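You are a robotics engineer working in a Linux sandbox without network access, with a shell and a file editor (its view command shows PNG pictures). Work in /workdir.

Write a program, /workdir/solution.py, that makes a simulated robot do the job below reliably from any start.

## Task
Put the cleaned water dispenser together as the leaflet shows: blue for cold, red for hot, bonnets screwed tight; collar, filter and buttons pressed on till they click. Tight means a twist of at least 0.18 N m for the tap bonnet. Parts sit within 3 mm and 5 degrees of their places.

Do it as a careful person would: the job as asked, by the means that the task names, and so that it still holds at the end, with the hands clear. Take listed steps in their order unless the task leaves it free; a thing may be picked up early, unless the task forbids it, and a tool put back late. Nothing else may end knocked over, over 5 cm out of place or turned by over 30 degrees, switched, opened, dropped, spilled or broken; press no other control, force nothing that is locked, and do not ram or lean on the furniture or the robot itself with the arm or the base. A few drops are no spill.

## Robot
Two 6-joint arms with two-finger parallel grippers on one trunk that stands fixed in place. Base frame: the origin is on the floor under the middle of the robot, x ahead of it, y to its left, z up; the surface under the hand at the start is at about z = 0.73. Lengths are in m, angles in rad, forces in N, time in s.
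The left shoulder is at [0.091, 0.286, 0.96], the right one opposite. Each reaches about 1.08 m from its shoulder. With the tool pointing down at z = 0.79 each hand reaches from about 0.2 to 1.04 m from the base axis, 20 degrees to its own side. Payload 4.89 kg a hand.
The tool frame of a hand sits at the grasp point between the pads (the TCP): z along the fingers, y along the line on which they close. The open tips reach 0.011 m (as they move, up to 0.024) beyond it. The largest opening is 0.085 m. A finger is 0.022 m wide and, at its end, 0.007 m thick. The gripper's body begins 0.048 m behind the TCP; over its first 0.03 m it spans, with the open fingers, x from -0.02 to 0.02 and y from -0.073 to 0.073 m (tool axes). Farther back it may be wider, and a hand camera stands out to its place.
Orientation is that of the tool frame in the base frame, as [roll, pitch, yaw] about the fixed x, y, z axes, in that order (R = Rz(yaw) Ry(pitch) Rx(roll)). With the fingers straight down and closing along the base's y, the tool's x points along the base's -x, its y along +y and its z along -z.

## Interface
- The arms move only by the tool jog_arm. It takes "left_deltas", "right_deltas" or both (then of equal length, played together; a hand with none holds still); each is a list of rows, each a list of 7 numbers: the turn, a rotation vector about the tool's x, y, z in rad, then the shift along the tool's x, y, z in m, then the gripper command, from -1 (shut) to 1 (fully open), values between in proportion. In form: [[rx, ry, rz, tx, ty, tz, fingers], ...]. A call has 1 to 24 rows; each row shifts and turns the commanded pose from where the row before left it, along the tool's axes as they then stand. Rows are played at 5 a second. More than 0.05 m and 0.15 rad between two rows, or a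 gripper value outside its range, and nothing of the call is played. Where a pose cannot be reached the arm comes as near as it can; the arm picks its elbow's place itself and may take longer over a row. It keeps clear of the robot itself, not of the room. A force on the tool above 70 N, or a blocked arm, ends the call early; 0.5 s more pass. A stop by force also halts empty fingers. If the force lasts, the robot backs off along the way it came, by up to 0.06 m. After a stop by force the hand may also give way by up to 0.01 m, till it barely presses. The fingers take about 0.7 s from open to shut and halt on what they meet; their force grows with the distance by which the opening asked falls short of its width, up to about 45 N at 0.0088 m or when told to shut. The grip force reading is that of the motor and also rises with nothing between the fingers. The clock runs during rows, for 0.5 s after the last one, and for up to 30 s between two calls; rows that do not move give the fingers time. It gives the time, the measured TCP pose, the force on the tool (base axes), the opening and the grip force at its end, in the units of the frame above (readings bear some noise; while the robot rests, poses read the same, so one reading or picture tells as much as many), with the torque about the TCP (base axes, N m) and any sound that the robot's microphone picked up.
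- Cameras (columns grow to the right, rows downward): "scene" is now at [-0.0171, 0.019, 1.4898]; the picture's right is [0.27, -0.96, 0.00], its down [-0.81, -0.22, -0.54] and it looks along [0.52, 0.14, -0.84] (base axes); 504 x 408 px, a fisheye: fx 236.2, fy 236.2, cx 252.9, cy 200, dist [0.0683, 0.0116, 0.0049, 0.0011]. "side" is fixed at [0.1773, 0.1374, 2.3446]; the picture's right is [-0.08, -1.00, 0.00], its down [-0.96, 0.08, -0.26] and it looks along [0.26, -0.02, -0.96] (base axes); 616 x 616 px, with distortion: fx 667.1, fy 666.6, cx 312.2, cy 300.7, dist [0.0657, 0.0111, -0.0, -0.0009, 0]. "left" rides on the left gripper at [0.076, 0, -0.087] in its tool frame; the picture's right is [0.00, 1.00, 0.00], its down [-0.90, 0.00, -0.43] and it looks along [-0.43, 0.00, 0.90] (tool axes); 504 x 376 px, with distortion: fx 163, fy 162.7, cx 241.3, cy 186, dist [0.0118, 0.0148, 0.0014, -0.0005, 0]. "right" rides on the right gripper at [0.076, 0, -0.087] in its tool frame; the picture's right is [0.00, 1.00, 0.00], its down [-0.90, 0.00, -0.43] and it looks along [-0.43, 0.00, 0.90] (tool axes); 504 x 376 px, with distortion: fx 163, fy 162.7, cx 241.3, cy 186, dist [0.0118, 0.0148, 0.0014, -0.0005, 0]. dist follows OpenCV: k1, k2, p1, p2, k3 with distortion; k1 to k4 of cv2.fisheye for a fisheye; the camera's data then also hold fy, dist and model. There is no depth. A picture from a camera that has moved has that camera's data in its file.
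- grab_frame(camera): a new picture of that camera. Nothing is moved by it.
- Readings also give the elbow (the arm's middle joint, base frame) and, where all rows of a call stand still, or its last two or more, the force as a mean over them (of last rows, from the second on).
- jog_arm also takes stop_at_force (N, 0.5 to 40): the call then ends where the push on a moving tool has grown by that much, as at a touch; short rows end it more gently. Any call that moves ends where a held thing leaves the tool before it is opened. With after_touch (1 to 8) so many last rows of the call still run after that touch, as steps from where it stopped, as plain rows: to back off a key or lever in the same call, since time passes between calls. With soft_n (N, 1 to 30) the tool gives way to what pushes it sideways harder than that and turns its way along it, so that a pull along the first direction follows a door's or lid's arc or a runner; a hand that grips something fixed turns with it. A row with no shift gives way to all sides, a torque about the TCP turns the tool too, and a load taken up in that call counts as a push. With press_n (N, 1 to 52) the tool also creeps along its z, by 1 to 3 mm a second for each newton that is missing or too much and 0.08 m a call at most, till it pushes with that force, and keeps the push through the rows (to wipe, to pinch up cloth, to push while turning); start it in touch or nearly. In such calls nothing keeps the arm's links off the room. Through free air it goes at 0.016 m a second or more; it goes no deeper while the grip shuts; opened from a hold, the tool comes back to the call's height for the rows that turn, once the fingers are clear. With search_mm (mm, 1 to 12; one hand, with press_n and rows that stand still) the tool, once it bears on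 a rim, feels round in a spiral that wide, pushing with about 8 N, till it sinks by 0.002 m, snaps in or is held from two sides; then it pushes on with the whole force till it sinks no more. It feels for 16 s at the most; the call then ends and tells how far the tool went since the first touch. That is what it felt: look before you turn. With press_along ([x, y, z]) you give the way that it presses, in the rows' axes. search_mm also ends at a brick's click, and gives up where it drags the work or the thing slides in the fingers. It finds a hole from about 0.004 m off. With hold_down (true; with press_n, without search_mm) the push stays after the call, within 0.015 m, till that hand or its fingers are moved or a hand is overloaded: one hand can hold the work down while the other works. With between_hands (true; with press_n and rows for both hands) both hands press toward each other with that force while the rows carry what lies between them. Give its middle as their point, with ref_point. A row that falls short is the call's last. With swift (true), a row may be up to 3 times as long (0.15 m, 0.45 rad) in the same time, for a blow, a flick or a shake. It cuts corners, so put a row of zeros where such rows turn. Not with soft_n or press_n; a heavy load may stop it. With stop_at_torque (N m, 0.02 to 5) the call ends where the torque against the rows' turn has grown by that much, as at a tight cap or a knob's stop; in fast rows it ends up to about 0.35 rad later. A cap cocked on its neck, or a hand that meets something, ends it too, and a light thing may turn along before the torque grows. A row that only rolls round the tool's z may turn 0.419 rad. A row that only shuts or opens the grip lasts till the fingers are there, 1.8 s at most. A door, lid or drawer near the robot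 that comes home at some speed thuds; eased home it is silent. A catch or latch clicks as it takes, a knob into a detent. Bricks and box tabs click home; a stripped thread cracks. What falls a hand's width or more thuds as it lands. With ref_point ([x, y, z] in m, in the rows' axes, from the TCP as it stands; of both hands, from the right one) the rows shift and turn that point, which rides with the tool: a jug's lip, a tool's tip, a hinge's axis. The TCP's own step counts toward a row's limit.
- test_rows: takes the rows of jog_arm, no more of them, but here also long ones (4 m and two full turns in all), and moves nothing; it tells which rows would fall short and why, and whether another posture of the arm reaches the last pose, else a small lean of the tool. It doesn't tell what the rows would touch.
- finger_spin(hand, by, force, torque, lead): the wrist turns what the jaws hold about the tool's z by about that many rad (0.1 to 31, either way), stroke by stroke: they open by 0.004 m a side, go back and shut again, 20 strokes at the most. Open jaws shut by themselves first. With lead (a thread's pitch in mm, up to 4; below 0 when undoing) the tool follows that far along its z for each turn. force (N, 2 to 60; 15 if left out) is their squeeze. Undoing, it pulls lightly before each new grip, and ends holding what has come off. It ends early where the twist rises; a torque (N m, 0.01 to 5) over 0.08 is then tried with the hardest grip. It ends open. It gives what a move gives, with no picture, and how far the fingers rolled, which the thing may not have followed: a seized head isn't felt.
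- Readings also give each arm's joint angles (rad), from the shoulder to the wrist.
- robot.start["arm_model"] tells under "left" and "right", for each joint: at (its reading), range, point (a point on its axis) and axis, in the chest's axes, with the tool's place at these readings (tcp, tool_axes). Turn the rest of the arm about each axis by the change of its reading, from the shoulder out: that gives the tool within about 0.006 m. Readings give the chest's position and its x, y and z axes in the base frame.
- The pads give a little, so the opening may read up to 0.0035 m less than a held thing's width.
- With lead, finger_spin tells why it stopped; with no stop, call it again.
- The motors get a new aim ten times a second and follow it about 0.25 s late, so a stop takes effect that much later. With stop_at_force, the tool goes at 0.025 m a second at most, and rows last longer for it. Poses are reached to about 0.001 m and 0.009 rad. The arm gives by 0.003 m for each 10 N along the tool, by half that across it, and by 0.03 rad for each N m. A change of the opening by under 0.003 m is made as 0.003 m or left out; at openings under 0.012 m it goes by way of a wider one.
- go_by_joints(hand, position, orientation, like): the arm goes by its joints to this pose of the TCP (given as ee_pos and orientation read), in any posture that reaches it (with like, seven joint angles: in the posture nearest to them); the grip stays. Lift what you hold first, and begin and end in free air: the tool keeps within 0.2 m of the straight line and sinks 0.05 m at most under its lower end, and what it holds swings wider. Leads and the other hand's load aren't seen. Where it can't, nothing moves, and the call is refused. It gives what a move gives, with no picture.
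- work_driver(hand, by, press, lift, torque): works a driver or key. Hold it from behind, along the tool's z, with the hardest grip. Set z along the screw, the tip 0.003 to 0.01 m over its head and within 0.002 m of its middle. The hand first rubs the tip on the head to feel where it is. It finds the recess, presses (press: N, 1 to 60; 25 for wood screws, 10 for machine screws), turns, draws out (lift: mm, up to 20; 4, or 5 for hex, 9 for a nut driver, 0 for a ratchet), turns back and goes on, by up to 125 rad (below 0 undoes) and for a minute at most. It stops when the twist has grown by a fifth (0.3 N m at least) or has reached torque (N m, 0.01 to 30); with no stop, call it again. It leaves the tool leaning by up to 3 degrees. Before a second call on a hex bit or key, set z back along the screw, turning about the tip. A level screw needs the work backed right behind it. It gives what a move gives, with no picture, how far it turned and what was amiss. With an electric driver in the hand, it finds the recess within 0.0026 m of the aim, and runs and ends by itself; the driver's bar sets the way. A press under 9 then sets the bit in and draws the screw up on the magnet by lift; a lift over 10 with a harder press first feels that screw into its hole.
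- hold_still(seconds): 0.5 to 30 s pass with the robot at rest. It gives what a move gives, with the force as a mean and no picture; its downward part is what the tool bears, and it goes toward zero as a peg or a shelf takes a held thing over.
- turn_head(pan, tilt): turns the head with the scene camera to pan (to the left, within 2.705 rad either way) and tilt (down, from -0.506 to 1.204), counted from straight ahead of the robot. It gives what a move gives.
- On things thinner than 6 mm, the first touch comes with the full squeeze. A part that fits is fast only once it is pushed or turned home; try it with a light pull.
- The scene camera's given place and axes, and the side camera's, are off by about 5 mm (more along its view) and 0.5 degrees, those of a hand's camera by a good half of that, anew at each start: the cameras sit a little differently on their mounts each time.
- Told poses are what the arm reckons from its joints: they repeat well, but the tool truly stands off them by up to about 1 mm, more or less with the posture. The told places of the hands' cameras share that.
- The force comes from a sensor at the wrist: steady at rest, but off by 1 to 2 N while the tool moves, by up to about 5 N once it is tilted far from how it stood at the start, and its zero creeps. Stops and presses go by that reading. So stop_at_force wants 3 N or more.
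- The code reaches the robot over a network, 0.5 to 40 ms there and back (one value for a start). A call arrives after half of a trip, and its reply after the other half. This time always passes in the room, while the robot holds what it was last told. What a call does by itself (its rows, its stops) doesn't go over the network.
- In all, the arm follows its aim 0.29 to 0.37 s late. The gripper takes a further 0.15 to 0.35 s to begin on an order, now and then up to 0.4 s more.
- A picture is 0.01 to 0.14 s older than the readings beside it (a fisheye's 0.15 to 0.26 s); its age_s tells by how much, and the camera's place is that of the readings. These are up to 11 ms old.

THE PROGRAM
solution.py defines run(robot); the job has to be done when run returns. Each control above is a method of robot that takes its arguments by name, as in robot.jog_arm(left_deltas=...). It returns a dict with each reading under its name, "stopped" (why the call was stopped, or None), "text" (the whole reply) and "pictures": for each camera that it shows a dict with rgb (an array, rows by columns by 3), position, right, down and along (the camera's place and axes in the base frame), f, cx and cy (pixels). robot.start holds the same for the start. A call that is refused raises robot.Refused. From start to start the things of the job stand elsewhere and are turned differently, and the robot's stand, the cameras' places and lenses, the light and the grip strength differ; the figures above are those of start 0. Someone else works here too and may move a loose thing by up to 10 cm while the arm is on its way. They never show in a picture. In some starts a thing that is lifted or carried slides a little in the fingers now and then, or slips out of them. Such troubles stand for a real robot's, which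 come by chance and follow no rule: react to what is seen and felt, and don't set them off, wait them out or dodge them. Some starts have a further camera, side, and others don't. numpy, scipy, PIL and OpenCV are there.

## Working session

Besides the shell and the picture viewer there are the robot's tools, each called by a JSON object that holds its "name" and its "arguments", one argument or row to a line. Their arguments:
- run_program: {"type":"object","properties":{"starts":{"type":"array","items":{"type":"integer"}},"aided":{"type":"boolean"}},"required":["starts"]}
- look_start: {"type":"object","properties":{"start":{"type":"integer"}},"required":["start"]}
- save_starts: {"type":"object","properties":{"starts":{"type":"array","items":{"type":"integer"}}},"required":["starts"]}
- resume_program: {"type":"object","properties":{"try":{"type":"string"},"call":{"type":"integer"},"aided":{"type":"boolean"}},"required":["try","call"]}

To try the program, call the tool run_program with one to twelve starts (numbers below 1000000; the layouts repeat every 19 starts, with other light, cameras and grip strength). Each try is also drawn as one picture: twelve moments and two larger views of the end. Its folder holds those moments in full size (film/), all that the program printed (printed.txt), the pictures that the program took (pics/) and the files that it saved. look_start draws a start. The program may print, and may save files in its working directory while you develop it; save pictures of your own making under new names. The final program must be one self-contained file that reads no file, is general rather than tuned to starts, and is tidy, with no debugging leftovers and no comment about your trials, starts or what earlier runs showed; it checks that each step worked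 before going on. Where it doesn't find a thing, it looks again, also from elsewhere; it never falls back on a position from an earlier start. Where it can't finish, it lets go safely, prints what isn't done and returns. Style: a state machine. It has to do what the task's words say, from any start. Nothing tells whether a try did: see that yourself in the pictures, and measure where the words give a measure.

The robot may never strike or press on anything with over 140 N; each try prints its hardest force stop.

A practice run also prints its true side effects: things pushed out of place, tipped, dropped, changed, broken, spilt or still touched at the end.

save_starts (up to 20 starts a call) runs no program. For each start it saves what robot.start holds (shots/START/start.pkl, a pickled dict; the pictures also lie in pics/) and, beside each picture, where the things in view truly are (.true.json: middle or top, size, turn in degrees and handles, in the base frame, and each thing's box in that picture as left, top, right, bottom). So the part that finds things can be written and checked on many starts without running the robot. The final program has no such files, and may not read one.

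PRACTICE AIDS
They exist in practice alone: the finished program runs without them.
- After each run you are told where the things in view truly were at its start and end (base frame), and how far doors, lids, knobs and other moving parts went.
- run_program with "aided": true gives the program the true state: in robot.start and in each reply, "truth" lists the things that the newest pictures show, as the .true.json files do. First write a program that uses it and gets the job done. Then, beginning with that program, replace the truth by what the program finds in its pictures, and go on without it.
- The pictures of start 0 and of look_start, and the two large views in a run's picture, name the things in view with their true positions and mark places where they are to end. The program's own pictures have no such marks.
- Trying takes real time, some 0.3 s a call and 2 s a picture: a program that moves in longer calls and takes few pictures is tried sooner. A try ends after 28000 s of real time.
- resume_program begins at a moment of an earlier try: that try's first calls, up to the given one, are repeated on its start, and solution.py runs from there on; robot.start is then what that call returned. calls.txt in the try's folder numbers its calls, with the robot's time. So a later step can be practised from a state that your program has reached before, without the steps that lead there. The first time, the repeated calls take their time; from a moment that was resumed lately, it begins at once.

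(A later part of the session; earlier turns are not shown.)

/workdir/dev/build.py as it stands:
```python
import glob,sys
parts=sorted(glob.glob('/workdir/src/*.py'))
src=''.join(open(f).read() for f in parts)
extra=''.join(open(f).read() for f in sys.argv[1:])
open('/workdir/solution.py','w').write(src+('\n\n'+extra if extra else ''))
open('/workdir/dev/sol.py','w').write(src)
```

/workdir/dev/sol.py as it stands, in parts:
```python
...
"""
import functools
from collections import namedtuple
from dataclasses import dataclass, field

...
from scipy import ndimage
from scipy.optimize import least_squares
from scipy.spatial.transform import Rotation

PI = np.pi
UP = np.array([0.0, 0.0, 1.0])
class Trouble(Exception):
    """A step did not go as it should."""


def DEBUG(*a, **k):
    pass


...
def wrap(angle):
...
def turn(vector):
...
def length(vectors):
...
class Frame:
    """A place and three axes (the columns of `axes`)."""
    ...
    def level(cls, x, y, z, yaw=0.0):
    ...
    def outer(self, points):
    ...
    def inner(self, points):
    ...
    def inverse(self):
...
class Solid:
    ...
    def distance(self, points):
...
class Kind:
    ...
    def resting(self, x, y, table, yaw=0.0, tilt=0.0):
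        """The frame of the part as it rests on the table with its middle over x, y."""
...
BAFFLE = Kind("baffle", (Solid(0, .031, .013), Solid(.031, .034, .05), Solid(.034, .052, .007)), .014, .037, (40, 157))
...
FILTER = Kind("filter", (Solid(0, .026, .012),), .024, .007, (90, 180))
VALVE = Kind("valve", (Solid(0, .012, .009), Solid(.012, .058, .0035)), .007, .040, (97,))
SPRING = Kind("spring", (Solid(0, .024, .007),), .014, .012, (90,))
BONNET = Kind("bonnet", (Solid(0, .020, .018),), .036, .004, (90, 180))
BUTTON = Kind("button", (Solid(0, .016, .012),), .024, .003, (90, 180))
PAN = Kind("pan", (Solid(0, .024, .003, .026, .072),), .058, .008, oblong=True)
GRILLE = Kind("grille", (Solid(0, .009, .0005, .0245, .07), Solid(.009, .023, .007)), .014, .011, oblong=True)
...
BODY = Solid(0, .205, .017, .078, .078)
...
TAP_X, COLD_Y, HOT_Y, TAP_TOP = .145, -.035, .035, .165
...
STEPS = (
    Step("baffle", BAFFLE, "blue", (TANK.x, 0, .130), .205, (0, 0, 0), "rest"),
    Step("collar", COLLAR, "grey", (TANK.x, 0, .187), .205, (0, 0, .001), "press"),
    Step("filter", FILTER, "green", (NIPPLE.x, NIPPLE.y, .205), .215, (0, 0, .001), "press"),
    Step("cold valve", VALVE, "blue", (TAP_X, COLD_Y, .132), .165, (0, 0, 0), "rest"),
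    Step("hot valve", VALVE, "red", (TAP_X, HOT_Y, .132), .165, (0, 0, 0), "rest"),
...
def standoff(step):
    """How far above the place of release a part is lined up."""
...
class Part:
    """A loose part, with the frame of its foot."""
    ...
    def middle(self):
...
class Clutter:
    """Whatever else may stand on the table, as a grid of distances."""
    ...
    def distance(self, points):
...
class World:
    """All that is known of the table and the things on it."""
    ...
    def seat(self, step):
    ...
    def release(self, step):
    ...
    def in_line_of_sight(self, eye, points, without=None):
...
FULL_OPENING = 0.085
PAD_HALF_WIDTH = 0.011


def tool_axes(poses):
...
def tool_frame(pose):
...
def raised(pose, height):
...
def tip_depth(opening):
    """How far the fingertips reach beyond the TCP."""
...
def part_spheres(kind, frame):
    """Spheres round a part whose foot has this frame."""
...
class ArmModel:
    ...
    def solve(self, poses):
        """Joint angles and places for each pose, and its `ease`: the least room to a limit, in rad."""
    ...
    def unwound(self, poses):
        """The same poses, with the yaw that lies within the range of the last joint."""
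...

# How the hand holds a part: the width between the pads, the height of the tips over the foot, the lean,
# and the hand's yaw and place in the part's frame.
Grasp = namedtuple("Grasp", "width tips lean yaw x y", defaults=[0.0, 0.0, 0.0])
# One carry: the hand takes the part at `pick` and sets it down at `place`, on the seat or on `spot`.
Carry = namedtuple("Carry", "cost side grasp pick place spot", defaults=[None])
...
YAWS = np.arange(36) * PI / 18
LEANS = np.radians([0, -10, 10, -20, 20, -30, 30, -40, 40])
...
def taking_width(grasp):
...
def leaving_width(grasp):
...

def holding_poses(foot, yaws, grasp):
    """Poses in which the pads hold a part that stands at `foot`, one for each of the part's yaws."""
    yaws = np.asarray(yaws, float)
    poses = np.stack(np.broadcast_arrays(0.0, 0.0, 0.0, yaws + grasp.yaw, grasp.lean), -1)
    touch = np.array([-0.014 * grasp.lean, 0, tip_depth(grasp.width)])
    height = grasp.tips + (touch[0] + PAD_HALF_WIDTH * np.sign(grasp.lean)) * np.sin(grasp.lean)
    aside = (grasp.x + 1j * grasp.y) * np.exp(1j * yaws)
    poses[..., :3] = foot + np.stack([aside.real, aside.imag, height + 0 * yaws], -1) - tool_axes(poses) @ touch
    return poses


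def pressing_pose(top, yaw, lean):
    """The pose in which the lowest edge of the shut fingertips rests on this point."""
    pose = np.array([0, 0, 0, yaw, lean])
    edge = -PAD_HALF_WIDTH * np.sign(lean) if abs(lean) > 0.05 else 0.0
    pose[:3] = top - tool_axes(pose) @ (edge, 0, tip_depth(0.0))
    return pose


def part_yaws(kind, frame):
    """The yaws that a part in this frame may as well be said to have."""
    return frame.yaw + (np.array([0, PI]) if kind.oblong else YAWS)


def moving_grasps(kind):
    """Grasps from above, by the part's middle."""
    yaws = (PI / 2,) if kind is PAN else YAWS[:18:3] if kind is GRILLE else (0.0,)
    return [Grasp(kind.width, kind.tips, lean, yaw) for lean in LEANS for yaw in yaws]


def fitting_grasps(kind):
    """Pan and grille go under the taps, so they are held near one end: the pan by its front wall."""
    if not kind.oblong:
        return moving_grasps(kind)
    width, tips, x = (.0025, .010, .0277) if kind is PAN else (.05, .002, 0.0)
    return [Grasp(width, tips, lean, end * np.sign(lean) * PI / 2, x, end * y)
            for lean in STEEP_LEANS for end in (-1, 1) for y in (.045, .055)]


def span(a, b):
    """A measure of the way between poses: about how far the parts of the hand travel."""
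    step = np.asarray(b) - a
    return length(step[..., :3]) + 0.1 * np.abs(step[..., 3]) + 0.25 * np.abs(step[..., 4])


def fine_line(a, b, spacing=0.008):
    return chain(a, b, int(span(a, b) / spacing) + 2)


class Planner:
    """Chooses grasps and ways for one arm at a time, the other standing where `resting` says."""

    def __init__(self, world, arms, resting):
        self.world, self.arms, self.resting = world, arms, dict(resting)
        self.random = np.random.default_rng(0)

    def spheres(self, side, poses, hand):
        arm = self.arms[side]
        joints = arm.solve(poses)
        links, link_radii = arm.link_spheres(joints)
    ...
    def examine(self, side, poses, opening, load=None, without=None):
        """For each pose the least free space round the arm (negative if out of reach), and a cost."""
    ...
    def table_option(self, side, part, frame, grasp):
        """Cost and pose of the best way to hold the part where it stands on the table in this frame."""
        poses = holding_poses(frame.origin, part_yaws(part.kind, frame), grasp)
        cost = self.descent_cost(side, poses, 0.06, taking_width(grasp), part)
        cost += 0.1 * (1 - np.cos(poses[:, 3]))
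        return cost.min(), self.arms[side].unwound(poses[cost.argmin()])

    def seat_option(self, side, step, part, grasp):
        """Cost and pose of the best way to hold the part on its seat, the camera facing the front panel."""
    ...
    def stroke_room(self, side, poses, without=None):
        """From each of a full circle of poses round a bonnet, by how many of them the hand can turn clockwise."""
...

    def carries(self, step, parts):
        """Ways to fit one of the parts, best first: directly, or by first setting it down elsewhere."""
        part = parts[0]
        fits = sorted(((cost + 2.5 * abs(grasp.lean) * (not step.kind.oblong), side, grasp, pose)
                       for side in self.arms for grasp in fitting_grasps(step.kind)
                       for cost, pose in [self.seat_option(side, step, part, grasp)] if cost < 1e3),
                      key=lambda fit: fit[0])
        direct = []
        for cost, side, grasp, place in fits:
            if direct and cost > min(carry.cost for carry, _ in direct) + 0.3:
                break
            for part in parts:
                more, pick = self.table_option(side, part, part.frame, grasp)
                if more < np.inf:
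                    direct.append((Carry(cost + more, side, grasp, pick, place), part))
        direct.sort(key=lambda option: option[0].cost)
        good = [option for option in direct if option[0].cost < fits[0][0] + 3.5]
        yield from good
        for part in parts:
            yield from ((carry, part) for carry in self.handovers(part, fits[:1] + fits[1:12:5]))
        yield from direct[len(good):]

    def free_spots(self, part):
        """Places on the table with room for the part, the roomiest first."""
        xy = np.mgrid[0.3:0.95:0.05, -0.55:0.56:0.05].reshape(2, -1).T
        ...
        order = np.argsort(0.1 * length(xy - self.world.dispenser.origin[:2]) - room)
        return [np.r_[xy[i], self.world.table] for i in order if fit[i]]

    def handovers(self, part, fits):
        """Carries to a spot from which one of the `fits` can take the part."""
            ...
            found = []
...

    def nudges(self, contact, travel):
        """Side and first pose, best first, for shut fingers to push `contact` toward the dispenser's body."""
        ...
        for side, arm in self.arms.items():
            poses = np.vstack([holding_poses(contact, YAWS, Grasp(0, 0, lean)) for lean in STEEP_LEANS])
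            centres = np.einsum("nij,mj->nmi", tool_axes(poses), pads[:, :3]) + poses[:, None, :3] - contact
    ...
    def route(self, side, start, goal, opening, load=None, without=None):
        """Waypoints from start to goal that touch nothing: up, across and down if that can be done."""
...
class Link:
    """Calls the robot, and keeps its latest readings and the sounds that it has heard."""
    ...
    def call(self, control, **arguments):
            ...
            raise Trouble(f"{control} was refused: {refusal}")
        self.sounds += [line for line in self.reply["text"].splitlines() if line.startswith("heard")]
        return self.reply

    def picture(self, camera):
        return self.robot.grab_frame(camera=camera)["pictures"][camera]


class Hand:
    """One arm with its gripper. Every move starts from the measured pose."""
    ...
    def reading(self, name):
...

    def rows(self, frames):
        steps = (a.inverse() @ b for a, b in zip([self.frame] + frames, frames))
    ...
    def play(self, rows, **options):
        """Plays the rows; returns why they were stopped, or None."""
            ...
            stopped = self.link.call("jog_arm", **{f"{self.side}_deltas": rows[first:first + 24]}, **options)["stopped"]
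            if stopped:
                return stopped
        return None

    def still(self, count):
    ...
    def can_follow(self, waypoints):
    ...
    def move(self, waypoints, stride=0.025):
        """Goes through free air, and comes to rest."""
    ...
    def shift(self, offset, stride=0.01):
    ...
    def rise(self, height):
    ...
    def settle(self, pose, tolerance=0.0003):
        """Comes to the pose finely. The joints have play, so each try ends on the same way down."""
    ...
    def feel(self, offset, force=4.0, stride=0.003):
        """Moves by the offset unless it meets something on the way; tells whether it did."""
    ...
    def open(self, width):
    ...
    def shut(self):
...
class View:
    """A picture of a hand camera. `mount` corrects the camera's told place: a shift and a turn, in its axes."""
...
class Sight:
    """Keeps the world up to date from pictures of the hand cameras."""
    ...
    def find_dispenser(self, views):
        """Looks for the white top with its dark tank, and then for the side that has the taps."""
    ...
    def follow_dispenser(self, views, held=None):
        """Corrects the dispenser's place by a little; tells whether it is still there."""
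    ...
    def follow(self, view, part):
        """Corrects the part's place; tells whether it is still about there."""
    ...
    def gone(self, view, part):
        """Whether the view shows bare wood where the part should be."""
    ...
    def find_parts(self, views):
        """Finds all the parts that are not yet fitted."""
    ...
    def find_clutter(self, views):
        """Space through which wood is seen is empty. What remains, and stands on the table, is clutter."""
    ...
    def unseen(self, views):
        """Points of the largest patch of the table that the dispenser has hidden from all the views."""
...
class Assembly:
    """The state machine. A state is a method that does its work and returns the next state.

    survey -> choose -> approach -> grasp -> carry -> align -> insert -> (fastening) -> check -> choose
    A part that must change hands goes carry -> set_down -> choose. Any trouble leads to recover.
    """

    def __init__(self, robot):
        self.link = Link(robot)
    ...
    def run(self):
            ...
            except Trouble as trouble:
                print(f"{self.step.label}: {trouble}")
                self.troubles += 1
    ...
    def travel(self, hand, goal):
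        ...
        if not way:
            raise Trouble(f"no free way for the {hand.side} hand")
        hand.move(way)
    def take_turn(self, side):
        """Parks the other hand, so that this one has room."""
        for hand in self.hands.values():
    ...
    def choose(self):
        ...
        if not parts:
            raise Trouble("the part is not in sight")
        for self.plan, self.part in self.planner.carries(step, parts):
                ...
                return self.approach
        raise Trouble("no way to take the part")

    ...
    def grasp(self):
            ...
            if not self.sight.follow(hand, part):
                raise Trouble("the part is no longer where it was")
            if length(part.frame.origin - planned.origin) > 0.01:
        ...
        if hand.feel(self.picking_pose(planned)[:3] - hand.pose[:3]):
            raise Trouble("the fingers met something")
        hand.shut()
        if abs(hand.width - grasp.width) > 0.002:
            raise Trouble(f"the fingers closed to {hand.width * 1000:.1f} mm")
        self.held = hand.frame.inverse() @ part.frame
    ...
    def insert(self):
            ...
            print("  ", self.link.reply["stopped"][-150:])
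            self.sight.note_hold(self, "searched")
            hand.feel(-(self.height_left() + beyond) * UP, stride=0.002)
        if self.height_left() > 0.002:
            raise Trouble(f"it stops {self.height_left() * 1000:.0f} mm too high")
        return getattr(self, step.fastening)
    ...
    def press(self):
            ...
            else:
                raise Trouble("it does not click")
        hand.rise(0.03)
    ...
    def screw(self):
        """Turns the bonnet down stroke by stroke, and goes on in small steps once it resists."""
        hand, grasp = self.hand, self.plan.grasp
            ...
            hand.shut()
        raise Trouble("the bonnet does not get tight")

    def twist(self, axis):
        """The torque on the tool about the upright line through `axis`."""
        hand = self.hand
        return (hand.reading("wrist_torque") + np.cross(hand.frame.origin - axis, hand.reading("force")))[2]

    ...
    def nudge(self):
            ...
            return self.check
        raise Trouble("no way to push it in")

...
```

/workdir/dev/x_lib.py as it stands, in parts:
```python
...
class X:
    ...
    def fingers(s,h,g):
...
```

View /workdir/tmp/a.png

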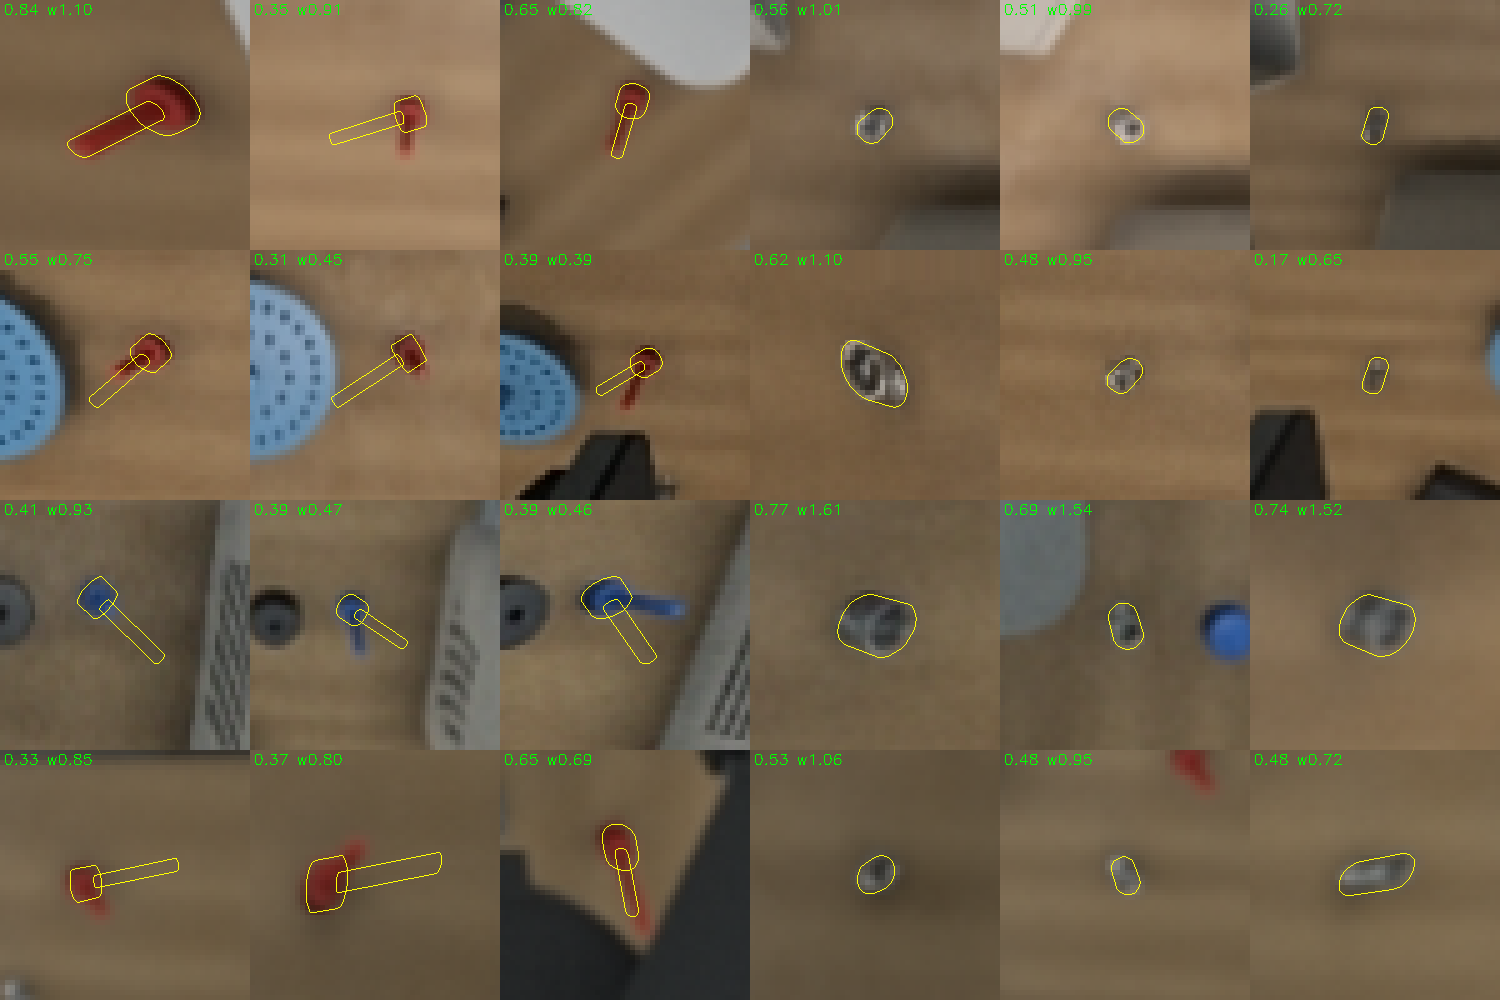

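```bash
cd /workdir; grep -rh "left the tool" runs/019*/log.txt | head -3; python - <<'E'
s=open('src/d_plan.py').read()

old=s[s.index("# How the hand holds a part"):s.index("# One carry")]
new='''# How the hand holds a part: the width between the pads and, in the part's frame, the hand's lean and yaw
# and the place of the fingertips.
Grasp = namedtuple("Grasp", "width lean yaw tip")
'''
s=s.replace(old,new)

old=s[s.index("def holding_poses"):s.index("def pressing_pose")]
new='''def upright_grasp(width, tips, lean, yaw=0.0, x=0.0, y=0.0):
    """The grasp of a standing part at x, y, with the lowest edge of the fingertips at the height `tips`."""
    past = 0.014 * lean * np.cos(lean)
    return Grasp(width, lean, yaw, (x - past * np.cos(yaw), y - past * np.sin(yaw), tips + PAD_HALF_WIDTH * abs(np.sin(lean))))


def holding_poses(foot, yaws, grasp, tilt=0.0):
    """Poses in which the pads hold a part whose foot is at `foot`, one for each of the part's yaws."""
    yaws = np.asarray(yaws, float)
    poses = np.stack(np.broadcast_arrays(0.0, 0.0, 0.0, yaws + grasp.yaw, grasp.lean + tilt * np.cos(grasp.yaw)), -1)
    x, y, z = turn((0, tilt, 0)) @ grasp.tip
    aside = (x + 1j * y) * np.exp(1j * yaws)
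    tips = foot + np.stack([aside.real, aside.imag, z + 0 * yaws], -1)
    poses[..., :3] = tips - tool_axes(poses)[..., 2] * tip_depth(grasp.width)
    return poses


'''
s=s.replace(old,new)

old=s[s.index("def part_yaws"):s.index("def span")]
new='''def part_yaws(kind, frame):
    """The yaws that a part in this frame may as well be said to have."""
    return frame.yaw + (YAWS[:1] if np.sin(frame.tilt) > 0.1 else YAWS[::18] if kind.oblong else YAWS)


def moving_grasps(kind):
    """Grasps from above, by the part's middle."""
    yaws = (PI / 2,) if kind is PAN else YAWS[:18:3] if kind is GRILLE else (0.0,)
    return [upright_grasp(kind.width, kind.tips, lean, yaw) for lean in LEANS for yaw in yaws]


def fitting_grasps(kind):
    """Pan and grille go under the taps, so they are held near one end: the pan by its front wall."""
    if not kind.oblong:
        return moving_grasps(kind)
    width, tips, x, ys = (.0025, .013, .0277, (.035, .045)) if kind is PAN else (.05, .002, 0.0, (.045, .055))
    return [upright_grasp(width, tips, lean, end * np.sign(lean) * PI / 2, x, end * y)
            for lean in STEEP_LEANS for end in (-1, 1) for y in ys]


@functools.lru_cache(maxsize=None)
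def turning_grasps(kind, tilt, final):
    """Grasps by which a round part that rests at one tilt can be set down at another (both in degrees)."""
    tips = np.mgrid[-.016:.0161:.001, 0:1, -.016:.075:.001].reshape(3, -1).T
    finger = np.mgrid[-PAD_HALF_WIDTH:PAD_HALF_WIDTH:5j, 0:1, 0:.06:11j].reshape(3, -1).T
    rests = [kind.resting(0, 0, 0, 0, np.radians(angle)) for angle in (tilt, final)]
    grasps = []
    for slant in np.radians(np.arange(-65 - final, 66 - tilt, 5 if tilt > final + 60 else 15)):
        axes = turn((0, slant, 0))
        points = tips[:, None] + finger @ axes.T
        room = np.min([rest.outer(points)[..., 2].min(1) for rest in rests], axis=0)
        for solid in (solid for solid in kind.solids if solid.radius < 0.02):
            core = (np.outer(np.arange(solid.z0 + .001, solid.z1 - .001, .0005), UP) - tips[:, None]) @ axes
            held = 0.0005 * np.sum((np.abs(core[..., 0]) < .0095) & (np.abs(core[..., 2] - .016) < .0145), 1)
            able = (room > 0.002) & (held > 0.005)
            for wider in (other for other in kind.solids if other.radius > solid.radius):
                able &= wider.distance(points.reshape(-1, 3)).reshape(len(tips), -1).min(1) > 0.003
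            if able.any():
                best = np.argmax(able * (np.minimum(held, .014) + np.minimum(room, .004) - 0.05 * np.abs(core[..., 0].mean(1))))
                grasps += [Grasp(2 * solid.radius, slant * np.cos(yaw), yaw, tuple(tips[best])) for yaw in (0.0, PI)]
    return grasps


'''
s=s.replace(old,new)

s=s.replace("poses = holding_poses(frame.origin, part_yaws(part.kind, frame), grasp)","poses = holding_poses(frame.origin, part_yaws(part.kind, frame), grasp, frame.tilt)")

old=s[s.index("    def carries("):s.index("    def free_spots")]
new='''    def carries(self, step, parts):
        """Ways to fit one of the parts, best first: directly, or by first setting it down elsewhere."""
        fits = sorted(((cost + 2.5 * abs(grasp.lean) * (not step.kind.oblong), side, grasp, pose)
                       for side in self.arms for grasp in fitting_grasps(step.kind)
                       for cost, pose in [self.seat_option(side, step, parts[0], grasp)] if cost < 1e3),
                      key=lambda fit: fit[0])
        direct = []
        for cost, side, grasp, place in fits:
            if direct and cost > min(carry.cost for carry, _ in direct) + 0.3:
                break
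            for part in (part for part in parts if part.frame.tilt < 0.1):
                more, pick = self.table_option(side, part, part.frame, grasp)
                if more < np.inf:
                    direct.append((Carry(cost + more, side, grasp, pick, place), part))
        direct.sort(key=lambda option: option[0].cost)
        good = [option for option in direct if option[0].cost < fits[0][0] + 3.5]
        yield from good
        for part in parts:
            yield from ((carry, part) for carry in self.handovers(part, fits[:1] + fits[1:12:5]))
        yield from direct[len(good):]

'''
s=s.replace(old,new)
s=s.replace("return [np.r_[xy[i], self.world.table] for i in order if fit[i]]","return xy[order[fit[order]]]")

old=s[s.index("    def handovers("):s.index("    def nudges")]
new='''    def takes(self, part, frame, final):
        """Ways to take the part where it rests in this frame, so that it can be set down at the `final` tilt."""
        tilt = round(np.degrees(frame.tilt))
        return sorted(((cost + 2.5 * abs(pose[4]), side, grasp, pose) for side in self.arms
                       for grasp in (turning_grasps(part.kind, tilt, final) if tilt else moving_grasps(part.kind))
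                       for cost, pose in [self.table_option(side, part, frame, grasp)] if cost < np.inf),
                      key=lambda take: take[0])

    def moves(self, part, takes, final, onward=lambda frame: 0.0):
        """Carries that leave the part on a free spot at the `final` tilt, in a frame whose `onward` cost is low."""
        kind, found = part.kind, []
        for spot in self.free_spots(part)[:60] if takes else ():
            frames = [kind.resting(*spot, self.world.table, yaw, np.radians(final))
                      for yaw in (YAWS[::3] if final else YAWS[:18:3] if kind.oblong else YAWS[:1])]
            for later, frame in sorted(zip(map(onward, frames), frames), key=lambda pair: pair[0])[:4]:
                options = (Carry(cost + more + later, side, grasp, pick, place, frame) for cost, side, grasp, pick in takes[:8]
                           for more, place in [self.table_option(side, part, frame, grasp)] if more < np.inf)
                found += itertools.islice(options, 3 * (later < np.inf))
            if len({id(carry.spot) for carry in found}) >= 12:
                break
        return sorted(found, key=lambda carry: carry.cost)[:4]

    def handovers(self, part, fits):
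        """Carries to a spot from which one of the `fits` can take the part, or from which it can be stood up."""
        def standing(frame):
            return min([take[0] for take in self.takes(part, frame, 0)], default=np.inf)

        takes = self.takes(part, part.frame, 0)
        for _, side, grasp, _ in fits:
            yield from self.moves(part, takes, 0, lambda frame: self.table_option(side, part, frame, grasp)[0])
        if part.frame.tilt > 0.1:
            final = min(round(np.degrees(part.frame.tilt)), 80 if part.kind is BAFFLE else 97 if part.kind is VALVE else 90)
            yield from self.moves(part, self.takes(part, part.frame, final), final, standing)

    def viewpoints(self, targets, sides, yaws=YAWS[::3], facing=UP):
        """Sides and poses, best first, from which a camera sees the targets from near by, and from `facing`."""
        targets = targets[::len(targets) // 16 + 1]
        eyes = targets.mean(0) + np.mgrid[-.3:.31:.06, -.3:.31:.06, .14:.45:.06].reshape(3, -1).T
        rays = targets - eyes[:, None]
        sighted = self.world.in_line_of_sight(np.repeat(eyes, len(targets), 0), np.tile(targets, (len(eyes), 1)))
        worth = sighted.reshape(len(eyes), -1) * np.maximum(-rays @ facing / length(rays), 0) ** 2 / (length(rays) + 0.2)
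        options = []
        for yaw, lean in itertools.product(yaws, (-0.4, 0.0, 0.4, 0.8)):
            axes = tool_axes((0, 0, 0, yaw, lean))
            x, y, z = np.moveaxis(rays @ axes, -1, 0)
            gain = np.sum(worth * ((np.abs(x) < 0.45 * z) & (np.abs(y) < 0.8 * z)) * z / length(rays), 1) * (1 - 0.15 * abs(lean))
            poses = np.c_[eyes - axes @ CAMERA, np.tile((yaw, lean), (len(eyes), 1))]
            for side in sides:
                able = np.flatnonzero((gain > 0) & (self.arms[side].solve(poses)["ease"] > 0.1))
                able = able[np.argsort(-gain[able])[:30]]
                able = able[self.examine(side, poses[able], FULL_OPENING)[0] > 0.03]
                options += [(gain[i], side, self.arms[side].unwound(poses[i])) for i in able[:1]]
        return [(side, pose) for _, side, pose in sorted(options, key=lambda option: -option[0])]

'''
s=s.replace(old,new)
s=s.replace("Grasp(0, 0, lean)","upright_grasp(0, 0, lean)")
open('src/d_plan.py','w').write(s)
s=open('src/a_head.py').read()
s=s.replace("import functools\n","import functools\nimport itertools\n").replace("from scipy.optimize import least_squares\n","")
s=s.replace('''    """A step did not go as it should."""
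''','''    """A step did not go as it should."""


class Slip(Trouble):
    """The held part has left the fingers."""
''')
open('src/a_head.py','w').write(s)
s=open('src/c_arm.py').read()
s=s.replace("PAD_HALF_WIDTH = 0.011\n","PAD_HALF_WIDTH = 0.011\nCAMERA = (0.076, 0.0, -0.087)\n")
open('src/c_arm.py','w').write(s)
s=open('src/e_motion.py').read()
s=s.replace('''            if stopped:
                return stopped
''','''            if stopped and "left the tool" in stopped:
                raise Slip("it slipped out of the fingers")
            if stopped:
                return stopped
''')
s=s.replace('''    def picture(self, camera):
        return self.robot.grab_frame(camera=camera)["pictures"][camera]

''','')
s=s.replace('''if line.startswith("heard")]
        return self.reply


''','''if line.startswith("heard")]
        return self.reply

''').replace("        return self.reply\n\nclass Hand","        return self.reply\n\n\nclass Hand")
s=s.replace('''    def rows(self, frames):''','''    def picture(self):
        return self.link.robot.grab_frame(camera=self.side)["pictures"][self.side]

    def rows(self, frames):''')
open('src/e_motion.py','w').write(s)
E
cat > src/g_job.py <<'E'


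# ------------------------------------------------------------------------------------------------
# The job
# ------------------------------------------------------------------------------------------------

PARKING = {"left": np.array([0.40, 0.40, 1.22, 0, 0]), "right": np.array([0.40, -0.40, 1.22, 0, 0])}
TABLE = 0.73
HOVER = 0.06
LEAD = 0.0015 / (2 * PI)
TIGHT = 0.33
MOST_TROUBLES = 8


def survey_poses(side, attempt):
    """Poses from which a hand's camera sees its half of the table; other ones for each attempt."""
    out = 1 if side == "left" else -1
    dx, dy = ((0, 0), (-0.04, 0.1), (0.0, -0.08))[attempt % 3]
    tour = ((.36, .40, 0, -.15), (.60, .40, 0, 0), (.85, .40, -2.6, 0), (.80, .13, -2.6, 0), (.60, .13, 0, 0), (.36, .13, 0, -.15))
    return [np.array([x + dx, out * (y + dy), TABLE + 0.39, out * yaw, lean]) for x, y, yaw, lean in tour]


class Assembly:
    """The state machine. A state is a method that does its work and returns the next state.

    survey -> calibrate -> search -> choose -> approach -> grasp -> carry -> align -> insert
           -> rest, press, screw, slide or nudge -> check -> choose ... -> finish
    A part that must change hands, or be stood up, goes carry -> set_down -> choose.
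    Any trouble leads to recover, and from there to survey, or at last to give_up.
    """

    def __init__(self, robot):
        self.link = Link(robot)
        self.hands = {side: Hand(self.link, side) for side in PARKING}
        self.world = World(TABLE, Clutter(TABLE))
        self.planner = Planner(self.world, {side: hand.model for side, hand in self.hands.items()}, PARKING)
        self.sight = Sight(self.world)
        self.hand, self.views, self.calibrated = self.hands["left"], [], False
        self.part = self.plan = self.held = None
        self.troubles = self.quiet = 0

    def run(self):
        state = self.survey
        while state:
            try:
                DEBUG("state", state.__name__, job=self)
                state = state()
            except Trouble as trouble:
                print(f"{self.step.label}: {trouble}")
                self.held = None if isinstance(trouble, Slip) else self.held
                self.troubles += 1
                state = self.recover if self.troubles <= MOST_TROUBLES else self.give_up

    @property
    def step(self):
        return STEPS[min(len(self.world.fitted), len(STEPS) - 1)]

    @property
    def carried(self):
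        """The held part, where it is now."""
        return Part(self.part.kind, self.part.colour, self.hand.frame @ self.held)

    # Getting about and looking

    def way(self, hand, goal):
        load = part_spheres(self.part.kind, self.held) if self.held and hand is self.hand else None
        self.planner.resting = {side: other.pose for side, other in self.hands.items()}
        way = self.planner.route(hand.side, hand.pose, goal, hand.width, load, self.part if load is not None else None)
        self.planner.resting = dict(PARKING)
        DEBUG("no route", hand.side, hand.pose, goal, job=self) if not way else None
        return way if way and hand.can_follow(way) else None

    def travel(self, hand, goal):
        way = self.way(hand, goal)
        if not way:
            raise Trouble(f"no free way for the {hand.side} hand")
        hand.move(way)

    def take_turn(self, side):
        """Parks the other hand, so that this one has room."""
        for hand in self.hands.values():
            if hand.side != side and span(hand.pose, PARKING[hand.side]) > 0.02:
                self.hand = hand
                self.travel(hand, PARKING[hand.side])
        self.hand = self.hands.get(side, self.hand)

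    def look(self):
        hand = self.hand
        return View(hand.picture(), hand.frame, hand.width, self.sight.mounts[hand.side])

    def look_from(self, viewpoints):
        """A list with the view from the first of the viewpoints that can be reached."""
        for side, pose in viewpoints[:5]:
            self.take_turn(side)
            way = self.way(self.hand, pose)
            if way:
                self.hand.move(way)
                return [self.look()]
        return []

    # States that find out how things stand

    def survey(self):
        world, sight = self.world, self.sight
        self.views = [view for side in sorted(self.hands, key=lambda side: side != self.hand.side)
                      for pose in survey_poses(side, self.troubles) for view in self.look_from([(side, pose)])]
        if not (self.calibrated and sight.follow_dispenser(self.views)):
            sight.find_dispenser(self.views)
            if not sight.calibrate(self.views):
                raise Trouble("the dispenser is not in sight")
        sight.find_clutter(self.views)
        return self.search if self.calibrated else self.calibrate

    def calibrate(self):
        """Each camera looks at the dispenser from three sides, which tells how it sits on its hand."""
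        marks = self.world.dispenser.outer([(TAP_X, y, TAP_TOP + .005) for y in (COLD_Y, HOT_Y)]
                                           + [(x, y, BODY.z1 + .005) for x in (-.07, .09) for y in (-.09, .09)])
        for side in sorted(self.hands, key=lambda side: side != self.hand.side):
            for yaw in (-2.0, 0.0, 2.0):
                self.views += self.look_from(self.planner.viewpoints(marks, [side], yaw + np.array([-0.4, 0, 0.4])))
        self.calibrated = self.sight.calibrate(self.views)
        if not self.calibrated:
            raise Trouble("the pictures of the dispenser do not agree")
        return self.search

    def search(self):
        """Looks into what the dispenser has hidden so far, and finds the parts."""
        world, sight = self.world, self.sight
        for _ in range(3):
            hidden = sight.unseen(self.views)
            if len(hidden) >= 4:
                self.views += self.look_from(self.planner.viewpoints(hidden, self.hands))
        sight.find_parts(self.views)
        sight.find_clutter(self.views)
        return self.choose

    # States that take a part and carry it

    def choose(self):
        step = self.step
        parts = [part for part in self.world.loose if part.kind is step.kind and part.colour == step.colour]
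        if not parts:
            raise Trouble("the part is not in sight")
        for self.plan, self.part in self.planner.carries(step, parts):
            plan = self.plan
            load = part_spheres(step.kind, tool_frame(plan.pick).inverse() @ self.part.frame)
            if self.planner.route(plan.side, raised(plan.pick, HOVER), self.destination(), plan.grasp.width, load, self.part):
                self.take_turn(plan.side)
                if self.way(self.hand, raised(plan.pick, HOVER)):
                    return self.approach
        raise Trouble("no way to take the part")

    def destination(self):
        return raised(self.plan.place, 0.02 + (0 if self.plan.spot else standoff(self.step)))

    def approach(self):
        self.travel(self.hand, raised(self.plan.pick, HOVER))
        self.hand.open(taking_width(self.plan.grasp))
        return self.grasp

    def grasp(self):
        """Looks at the part from above and again from close by, following it, and shuts the fingers on it."""
        hand, part, grasp = self.hand, self.part, self.plan.grasp
        planned, pick = part.frame, self.plan.pick
        for height in (HOVER, 0.008):
            if height < HOVER:
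                hand.move([raised(pick, 0.02)], 0.012)
                hand.settle(raised(pick, height))
            view = self.look()
            if not self.sight.follow(view, part):
                raise Trouble("the part is no longer where it was")
            if any(self.sight.gone(view, other) for other in self.world.loose):
                raise Trouble("another part has been moved")
            if length(part.middle - planned.outer((0, 0, part.kind.height / 2))) > 0.008:
                hand.rise(HOVER - height)
                return self.choose
            moved = part.frame @ planned.inverse()
            pick = np.r_[moved.outer(self.plan.pick[:3]), self.plan.pick[3] + moved.yaw, self.plan.pick[4]]
        if hand.feel(pick[:3] - hand.pose[:3]):
            raise Trouble("the fingers met something")
        hand.shut()
        if abs(hand.width - grasp.width) > 0.002:
            raise Trouble(f"the fingers closed to {hand.width * 1000:.1f} mm")
        self.held = hand.frame.inverse() @ part.frame
        self.held.origin[1] = (tool_frame(pick).inverse() @ part.frame).origin[1]
        DEBUG("held", job=self)
        hand.rise(HOVER)
        return self.carry

    def carry(self):
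        self.travel(self.hand, self.destination())
        return self.set_down if self.plan.spot else self.align

    def set_down(self):
        hand, part, spot = self.hand, self.part, self.plan.spot
        hand.feel((spot.origin[2] - 0.003 - self.carried.frame.origin[2]) * UP)
        part.frame = part.kind.resting(*self.carried.middle[:2], self.world.table,
                                       self.carried.frame.yaw if part.kind.oblong else spot.yaw, spot.tilt)
        hand.open(leaving_width(self.plan.grasp) + 0.006)
        self.held = None
        if spot.tilt:
            hand.play(hand.shift(-0.04 * hand.frame.axes[:, 2]))
        hand.rise(HOVER)
        return self.choose

    # States that fit the part

    def let_go(self, height):
        self.hand.open(leaving_width(self.plan.grasp))
        self.held = None
        self.hand.rise(height)

    def align(self):
        step = self.step
        if not self.sight.follow_dispenser([self.look()], self.carried):
            raise Trouble("the dispenser is no longer where it was")
        place = self.world.release(step)
        pose = self.plan.place.copy()
        pose[3] += wrap(2 * (place.yaw - (tool_frame(pose) @ self.held).yaw)) / 2 * step.kind.oblong
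        pose[:3] = place.origin + standoff(step) * UP - tool_axes(pose) @ self.held.origin
        self.hand.settle(pose)
        DEBUG("aligned", job=self)
        return self.insert

    def height_left(self):
        return self.carried.frame.origin[2] - self.world.release(self.step).origin[2]

    def insert(self):
        hand, step = self.hand, self.step
        self.quiet = len(self.link.sounds)
        beyond = 0.0 if step.kind in (SPRING, GRILLE) else 0.002
        hand.feel(-(self.height_left() + beyond) * UP, stride=0.002)
        DEBUG("down", round(self.height_left() * 1e3, 1), hand.reading("force"))
        if self.height_left() > 0.002:
            hand.press(8, search_mm=3)
            hand.feel(-(self.height_left() + beyond) * UP, stride=0.002)
            DEBUG("searched", round(self.height_left() * 1e3, 1), hand.reading("force"))
        if self.height_left() > 0.002:
            raise Trouble(f"it stops {self.height_left() * 1000:.0f} mm too high")
        return getattr(self, step.fastening)

    def rest(self):
        self.let_go(standoff(self.step))
        return self.check

    def press(self):
        hand, step = self.hand, self.step
        hand.open(leaving_width(self.plan.grasp))
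        self.held = None
        if not self.snapped():
            touch = pressing_pose(self.world.release(step).origin + step.kind.height * UP, *hand.pose[3:])
            hand.rise(touch[2] + 0.012 - hand.pose[2])
            hand.shut()
            hand.settle(raised(touch, 0.005), 0.0006)
            hand.feel(-0.009 * UP, stride=0.002)
            for force in (15, 25, 35, 44, 52):
                hand.press(force)
                if self.snapped():
                    DEBUG("snap at", force)
                    break
            else:
                raise Trouble("it does not click")
        hand.rise(0.03)
        return self.check

    def snapped(self):
        return any("snap" in sound or "click" in sound for sound in self.link.sounds[self.quiet:])

    def screw(self):
        """Turns the bonnet down stroke by stroke, and goes on in small steps once it resists."""
        hand, grasp = self.hand, self.plan.grasp
        axis, start = self.carried.frame.origin, hand.pose[3]
        self.held = None
        circle = holding_poses(self.world.seat(self.step).origin - 0.002 * UP, start + YAWS, grasp)
        stroke = self.planner.stroke_room(hand.side, circle, self.part)[0] * YAWS[1]
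        turned, resists, idle = 0.0, False, self.twist(axis)
        while turned < 10 * PI:
            angles = np.linspace(0, stroke, int(stroke / (0.07 if resists else 0.1)) + 2)[1:]
            poses = raised(holding_poses(axis, start - angles, grasp), -LEAD * (turned + angles))
            rows = hand.rows([tool_frame(pose) for pose in poses])
            if resists:
                for row in rows:
                    hand.play([row] + hand.still(1))
                    if self.twist(axis) - idle > TIGHT:
                        break
                resists = self.twist(axis) - idle > 0.1
            elif turned < PI:
                resists = hand.press(4, rows + hand.still(1), stop_at_torque=0.15)
            else:
                resists = hand.play(rows + hand.still(1), stop_at_torque=0.15)
            twist, push, end = self.twist(axis), hand.reading("force"), hand.pose[3]
            turned += start - end
            hand.open(leaving_width(grasp))
            idle = self.twist(axis)
            if twist - idle > 0.8 * TIGHT:
                DEBUG("tight", round(twist - idle, 2), "after", round(turned, 1), "stroke", round(stroke, 1))
                hand.rise(0.04)
                return self.check
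            axis[:2] += 0.00008 * (push - hand.reading("force"))[:2]
            hand.move(list(raised(holding_poses(axis, np.linspace(end, start, 6), grasp), -LEAD * turned)))
            hand.shut()
        raise Trouble("the bonnet does not get tight")

    def twist(self, axis):
        """The torque on the tool about the upright line through `axis`."""
        hand = self.hand
        return (hand.reading("wrist_torque") + np.cross(hand.frame.origin - axis, hand.reading("force")))[2]

    def slide(self):
        front = self.world.dispenser.axes[:, 0]
        self.hand.play(self.hand.shift(0.0015 * UP))
        self.hand.feel(-(self.step.short[0] + 0.002) * front, stride=0.001)
        self.let_go(0.03)
        return self.check

    def nudge(self):
        step, front = self.step, self.world.dispenser.axes[:, 0]
        self.let_go(0.02)
        self.part.frame = self.world.release(step)
        travel = step.short[0] + 0.013
        contact = self.world.release(step).outer((0.03, 0, 0.002))
        self.world.loose.remove(self.part)
        options = self.planner.nudges(contact, travel)
        self.world.loose.append(self.part)
        for side, pose in options:
            self.take_turn(side)
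            self.hand.shut()
            self.travel(self.hand, raised(pose, 0.02))
            self.hand.move([pose], 0.006)
            self.hand.feel(-travel * front, stride=0.001)
            self.hand.play(self.hand.shift(0.01 * front))
            self.hand.rise(0.02)
            return self.check
        raise Trouble("no way to push it in")

    def check(self):
        DEBUG("done", job=self)
        self.world.loose.remove(self.part)
        self.world.fitted.append(self.step)
        self.troubles = 0
        return self.choose if len(self.world.fitted) < len(STEPS) else self.finish

    def finish(self):
        self.take_turn(None)
        print("The dispenser is put together.")

    # States after trouble

    def recover(self):
        """Puts back on the table what is still in the hand, gets clear, and looks at everything afresh."""
        hand = self.hand
        if self.held:
            tilt = round(np.degrees(self.part.frame.tilt))
            for self.plan in self.planner.moves(self.part, [self.plan[:4]], tilt):
                if self.way(hand, self.destination()):
                    self.carry()()
                    break
        elif hand.fingers == -1:
            hand.open(min(hand.width + 0.012, FULL_OPENING))
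        if self.held or not self.way(hand, PARKING[hand.side]):
            hand.feel(-0.02 * hand.frame.axes[:, 2], force=8)
            raise Trouble(f"the {hand.side} hand is hemmed in")
        self.travel(hand, PARKING[hand.side])
        return self.survey

    def give_up(self):
        """Lowers what is held till it rests on something, lets go, and parks the hands if they can get away."""
        try:
            if self.held:
                self.hand.feel((self.world.table - self.carried.frame.origin[2]) * UP)
                self.let_go(0.0)
            self.take_turn(None)
        except Trouble as trouble:
            print(trouble)
        print("Not done:", ", ".join(step.label for step in STEPS[len(self.world.fitted):]))


def run(robot):
    Assembly(robot).run()
E
cat > dev/t_dbg.py <<'E'
import pickle, time as _time
np.set_printoptions(precision=1,suppress=True,linewidth=170)
_p=print; _log=open('log.txt','w'); G=dict(truth=None,n=0,state='',job=None,t0=_time.process_time())
def print(*a):
    _p(*a,file=_log,flush=True); _p(*a)
def log(*a): _p(*a,file=_log,flush=True)
def _picture(self):
    r=self.link.robot.grab_frame(camera=self.side); p=r['pictures'][self.side]; G['truth']=r.get('truth'); G['n']+=1; job=G['job']
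    if G['state']!='debug' or G.get('save'):
        pickle.dump({'pic':p,'truth':G['truth'],'mounts':job.sight.mounts,'dispenser':job.world.dispenser and (job.world.dispenser.origin,job.world.dispenser.axes),
                 'held':job.held and (job.held.origin,job.held.axes),'fitted':len(job.world.fitted),'loose':[(q.kind.name,q.colour,q.frame.origin,q.frame.axes) for q in job.world.loose],
                 'read':{k:v for k,v in self.link.reply.items() if k not in('pictures','truth','arm_model')}},open(f"{G['n']:03d}_{G.get('save') or G['state']}_{job.step.kind.name}.pkl",'wb'))
    return p
Hand.picture=_picture
def _near(kind,at):
    c=[t for t in G['truth'] or () if t['name'].split()[-1]==kind.name]
    return min(c,key=lambda t:length(np.array(t['centre'])-at)) if c else None
def _dtruth():
    for t in G['truth'] or ():
        if 'dispenser' in t['name']:
            a=np.radians(t['yaw'])-PI/2; c=t['centre']; return Frame.level(c[0]-.045*np.cos(a),c[1]-.045*np.sin(a),0.73,a)
def _peek(job,save=None):
    st=G['state']; G['state']='debug'; G['save']=save; job.hand.picture(); G['state']=st; G['save']=None
def _dump(job,tag):
    w=job.world; F=lambda f:f and (f.origin,f.axes)
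    pickle.dump(dict(field=w.clutter.field.astype(np.float16),tabletop=w.clutter.tabletop,sides=w.sides,dispenser=F(w.dispenser),fitted=len(w.fitted),loose=[(q.kind.name,q.colour,*F(q.frame)) for q in w.loose],
       poses={s:h.pose for s,h in job.hands.items()},held=F(job.held),start={k:job.link.robot.start[k] for k in('arm_model','chest position')}),open(f"world_{G['n']:03d}_{tag}.pk",'wb'))
def DEBUG(tag,*a,job=None,part=None):
    job=G['job']=job or G['job']; aided='truth' in job.link.robot.start
    if tag=='state':
        last,G['state']=G['state'],a[0]; t=round(job.link.reply['time'])
        if last=='search':
            _dump(job,'search'); D=_dtruth()
            log('SEARCHED t',t,'views',len(job.views),'parts',len(job.world.loose),'D err',D and D.inner(job.world.dispenser.origin)*1e3,[f'{q.kind.name[:3]}{round(np.degrees(q.frame.tilt)) or ""} {q.score:.2f}' for q in job.world.loose],{s:m*1e3 for s,m in job.sight.mounts.items()})
        if a[0]=='approach': pl=job.plan; log(job.step.label,'t',t,'cpu',round(_time.process_time()-G['t0']),pl.side,'cost',round(pl.cost,1),'lean',round(np.degrees(pl.pick[4])),round(np.degrees(pl.place[4])),'SPOT' if pl.spot else '')
        if a[0]=='recover': _dump(job,'recover'); log('   at t',t,'D',job.world.dispenser and job.world.dispenser.inner(job.hand.pose[:3])*1e3,'w',job.hand.width,job.link.sounds[-1:])
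    elif tag=='follow':
        t=_near(part.kind,part.middle)
        log('   follow',*a[1:],'err',t and (part.middle-t['centre'])@job.hand.frame.axes*1e3,t and t['tilt'] or '')
    elif tag in('held','aligned'):
        if aided:
            _peek(job,tag); c=job.carried; t=_near(c.kind,c.middle); D=_dtruth()
            if t: log('  ',tag,'true-believed (tool)',(t['centre']-c.middle)@job.hand.frame.axes*1e3,'tilt',t['tilt'],'true off seat (D)',(D.inner(t['centre'])-job.step.seat-job.step.short)[:2]*1e3 if D and tag=='aligned' else '')
    elif tag=='done':
        if aided:
            _peek(job,tag); k=job.step.kind; at=job.world.seat(job.step).origin+k.height/2*UP; t=_near(k,at); D=_dtruth()
            log('   DONE',t and D and (D.inner(t['centre'])-job.step.seat-k.height/2*UP)*1e3,'tilt',t and t['tilt'],job.link.sounds[job.quiet:])
    elif tag=='no route':
        _dump(job,'noroute'); log('   no route',a[0],a[1]*1e3,a[2]*1e3)
    else: log('  ',tag,*a)
E
python dev/build.py dev/t_dbg.py; cd dev; python -c "
from sol import *
import time
for k,t,f in ((VALVE,97,0),(VALVE,97,97),(SPRING,90,0),(BONNET,90,0),(BONNET,180,90),(BUTTON,90,0),(BUTTON,180,90),(FILTER,90,0),(BAFFLE,40,0),(BAFFLE,157,80)):
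    t0=time.time(); g=turning_grasps(k,t,f); print(k.name,t,f,len(g),round(time.time()-t0,1),[(round(x.width*1e3),round(np.degrees(x.lean)),np.round(np.array(x.tip)[::2]*1e3).astype(int).tolist()) for x in g[::2]])
"
```

```text
drip pan: the left hand could not rise: stopped in row 9 (left hand): the held thing left the tool; the commanded pose is now the measured one
collar: the right hand did not get there: stopped in row 5 (right hand): the held thing left the tool; the commanded pose is now the measured one
cold valve: the right hand did not get there: stopped in row 9 (right hand): the held thing left the tool; the commanded pose is now the measured one
valve 97 0 2 0.1 [(7, -35, [-4, 19])]
valve 97 97 24 0.1 [(18, -162, [-5, 14]), (18, -147, [-2, 14]), (18, -132, [0, 13]), (18, -117, [1, 12]), (7, -117, [0, 33]), (18, -102, [3, 6]), (7, -102, [3, 29]), (18, -87, [2, 6]), (7, -87, [2, 26]), (18, -72, [2, 0]), (18, -57, [1, -1]), (18, -42, [-1, -2])]
spring 90 0 8 0.1 [(14, -65, [0, 12]), (14, -60, [-1, 12]), (14, -30, [-5, 12]), (14, -25, [-6, 13])]
bonnet 90 0 18 0.1 [(36, -65, [6, 13]), (36, -60, [6, 12]), (36, -55, [7, 12]), (36, -50, [7, 11]), (36, -45, [8, 10]), (36, -40, [7, 10]), (36, -35, [6, 9]), (36, -30, [6, 8]), (36, -25, [5, 7])]
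bonnet 180 90 18 0.1 [(36, -155, [5, 13]), (36, -150, [6, 12]), (36, -145, [6, 11]), (36, -140, [7, 10]), (36, -135, [7, 10]), (36, -130, [7, 8]), (36, -125, [7, 8]), (36, -120, [6, 7]), (36, -115, [6, 7])]
button 90 0 6 0.1 [(24, -65, [5, 12]), (24, -60, [4, 12]), (24, -25, [-1, 7])]
button 180 90 8 0.1 [(24, -155, [-1, 9]), (24, -150, [0, 8]), (24, -120, [4, 4]), (24, -115, [5, 4])]
filter 90 0 18 0.1 [(24, -65, [3, 14]), (24, -60, [3, 13]), (24, -55, [3, 12]), (24, -50, [2, 11]), (24, -45, [2, 10]), (24, -40, [1, 10]), (24, -35, [0, 9]), (24, -30, [-1, 9]), (24, -25, [-2, 8])]
baffle 40 0 14 0.2 [(14, -65, [6, 47]), (14, -50, [7, 46]), (14, -35, [8, 44]), (14, -20, [9, 41]), (14, -5, [6, 38]), (14, 10, [-9, 39]), (14, 25, [-9, 42])]
baffle 157 80 22 0.3 [(26, -145, [4, 21]), (26, -140, [4, 20]), (26, -135, [2, 17]), (26, -130, [2, 17]), (26, -125, [4, 18]), (26, -120, [3, 17]), (26, -115, [6, 18]), (26, -110, [5, 17]), (26, -105, [3, 16]), (26, -100, [10, 17]), (26, -95, [9, 16])]
```

```bash
cd /workdir; python - <<'E'
s=open('src/d_plan.py').read()
s=s.replace("(np.abs(core[..., 0]) < .0095) & (np.abs(core[..., 2] - .016) < .0145)","(np.abs(core[..., 0]) < .01) & (np.abs(core[..., 2] - .016) < .015)")
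s=s.replace("(room > 0.002) & (held > 0.005)","(room > 0.0015) & (held > 0.003)").replace(".min(1) > 0.003",".min(1) > 0.002")
s=s.replace("np.arange(-65 - final, 66 - tilt,","np.arange(-60 - final, 61 - tilt,")
open('src/d_plan.py','w').write(s)
E
python dev/build.py dev/t_dbg.py; cd dev; python -c "
from sol import *
import time
for k,t,f in ((VALVE,97,0),(SPRING,90,0),(BUTTON,90,0),(BUTTON,180,90)):
    t0=time.time(); g=turning_grasps(k,t,f); print(k.name,t,f,len(g),round(time.time()-t0,1),[(round(x.width*1e3),round(np.degrees(x.lean)),np.round(np.array(x.tip)[::2]*1e3).astype(int).tolist()) for x in g[::2]])
"
```

```text
valve 97 0 10 0.1 [(7, -60, [-1, 24]), (7, -55, [-2, 24]), (7, -50, [-2, 23]), (7, -45, [-3, 21]), (7, -40, [-3, 18])]
spring 90 0 14 0.1 [(14, -60, [-1, 12]), (14, -55, [-1, 11]), (14, -50, [-2, 11]), (14, -45, [-3, 11]), (14, -40, [-3, 11]), (14, -35, [-4, 11]), (14, -30, [-5, 11])]
button 90 0 14 0.1 [(24, -60, [4, 12]), (24, -55, [4, 11]), (24, -50, [3, 10]), (24, -45, [2, 10]), (24, -40, [2, 9]), (24, -35, [1, 8]), (24, -30, [0, 7])]
button 180 90 14 0.1 [(24, -150, [0, 9]), (24, -145, [1, 8]), (24, -140, [2, 7]), (24, -135, [2, 6]), (24, -130, [3, 6]), (24, -125, [4, 5]), (24, -120, [4, 4])]
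```

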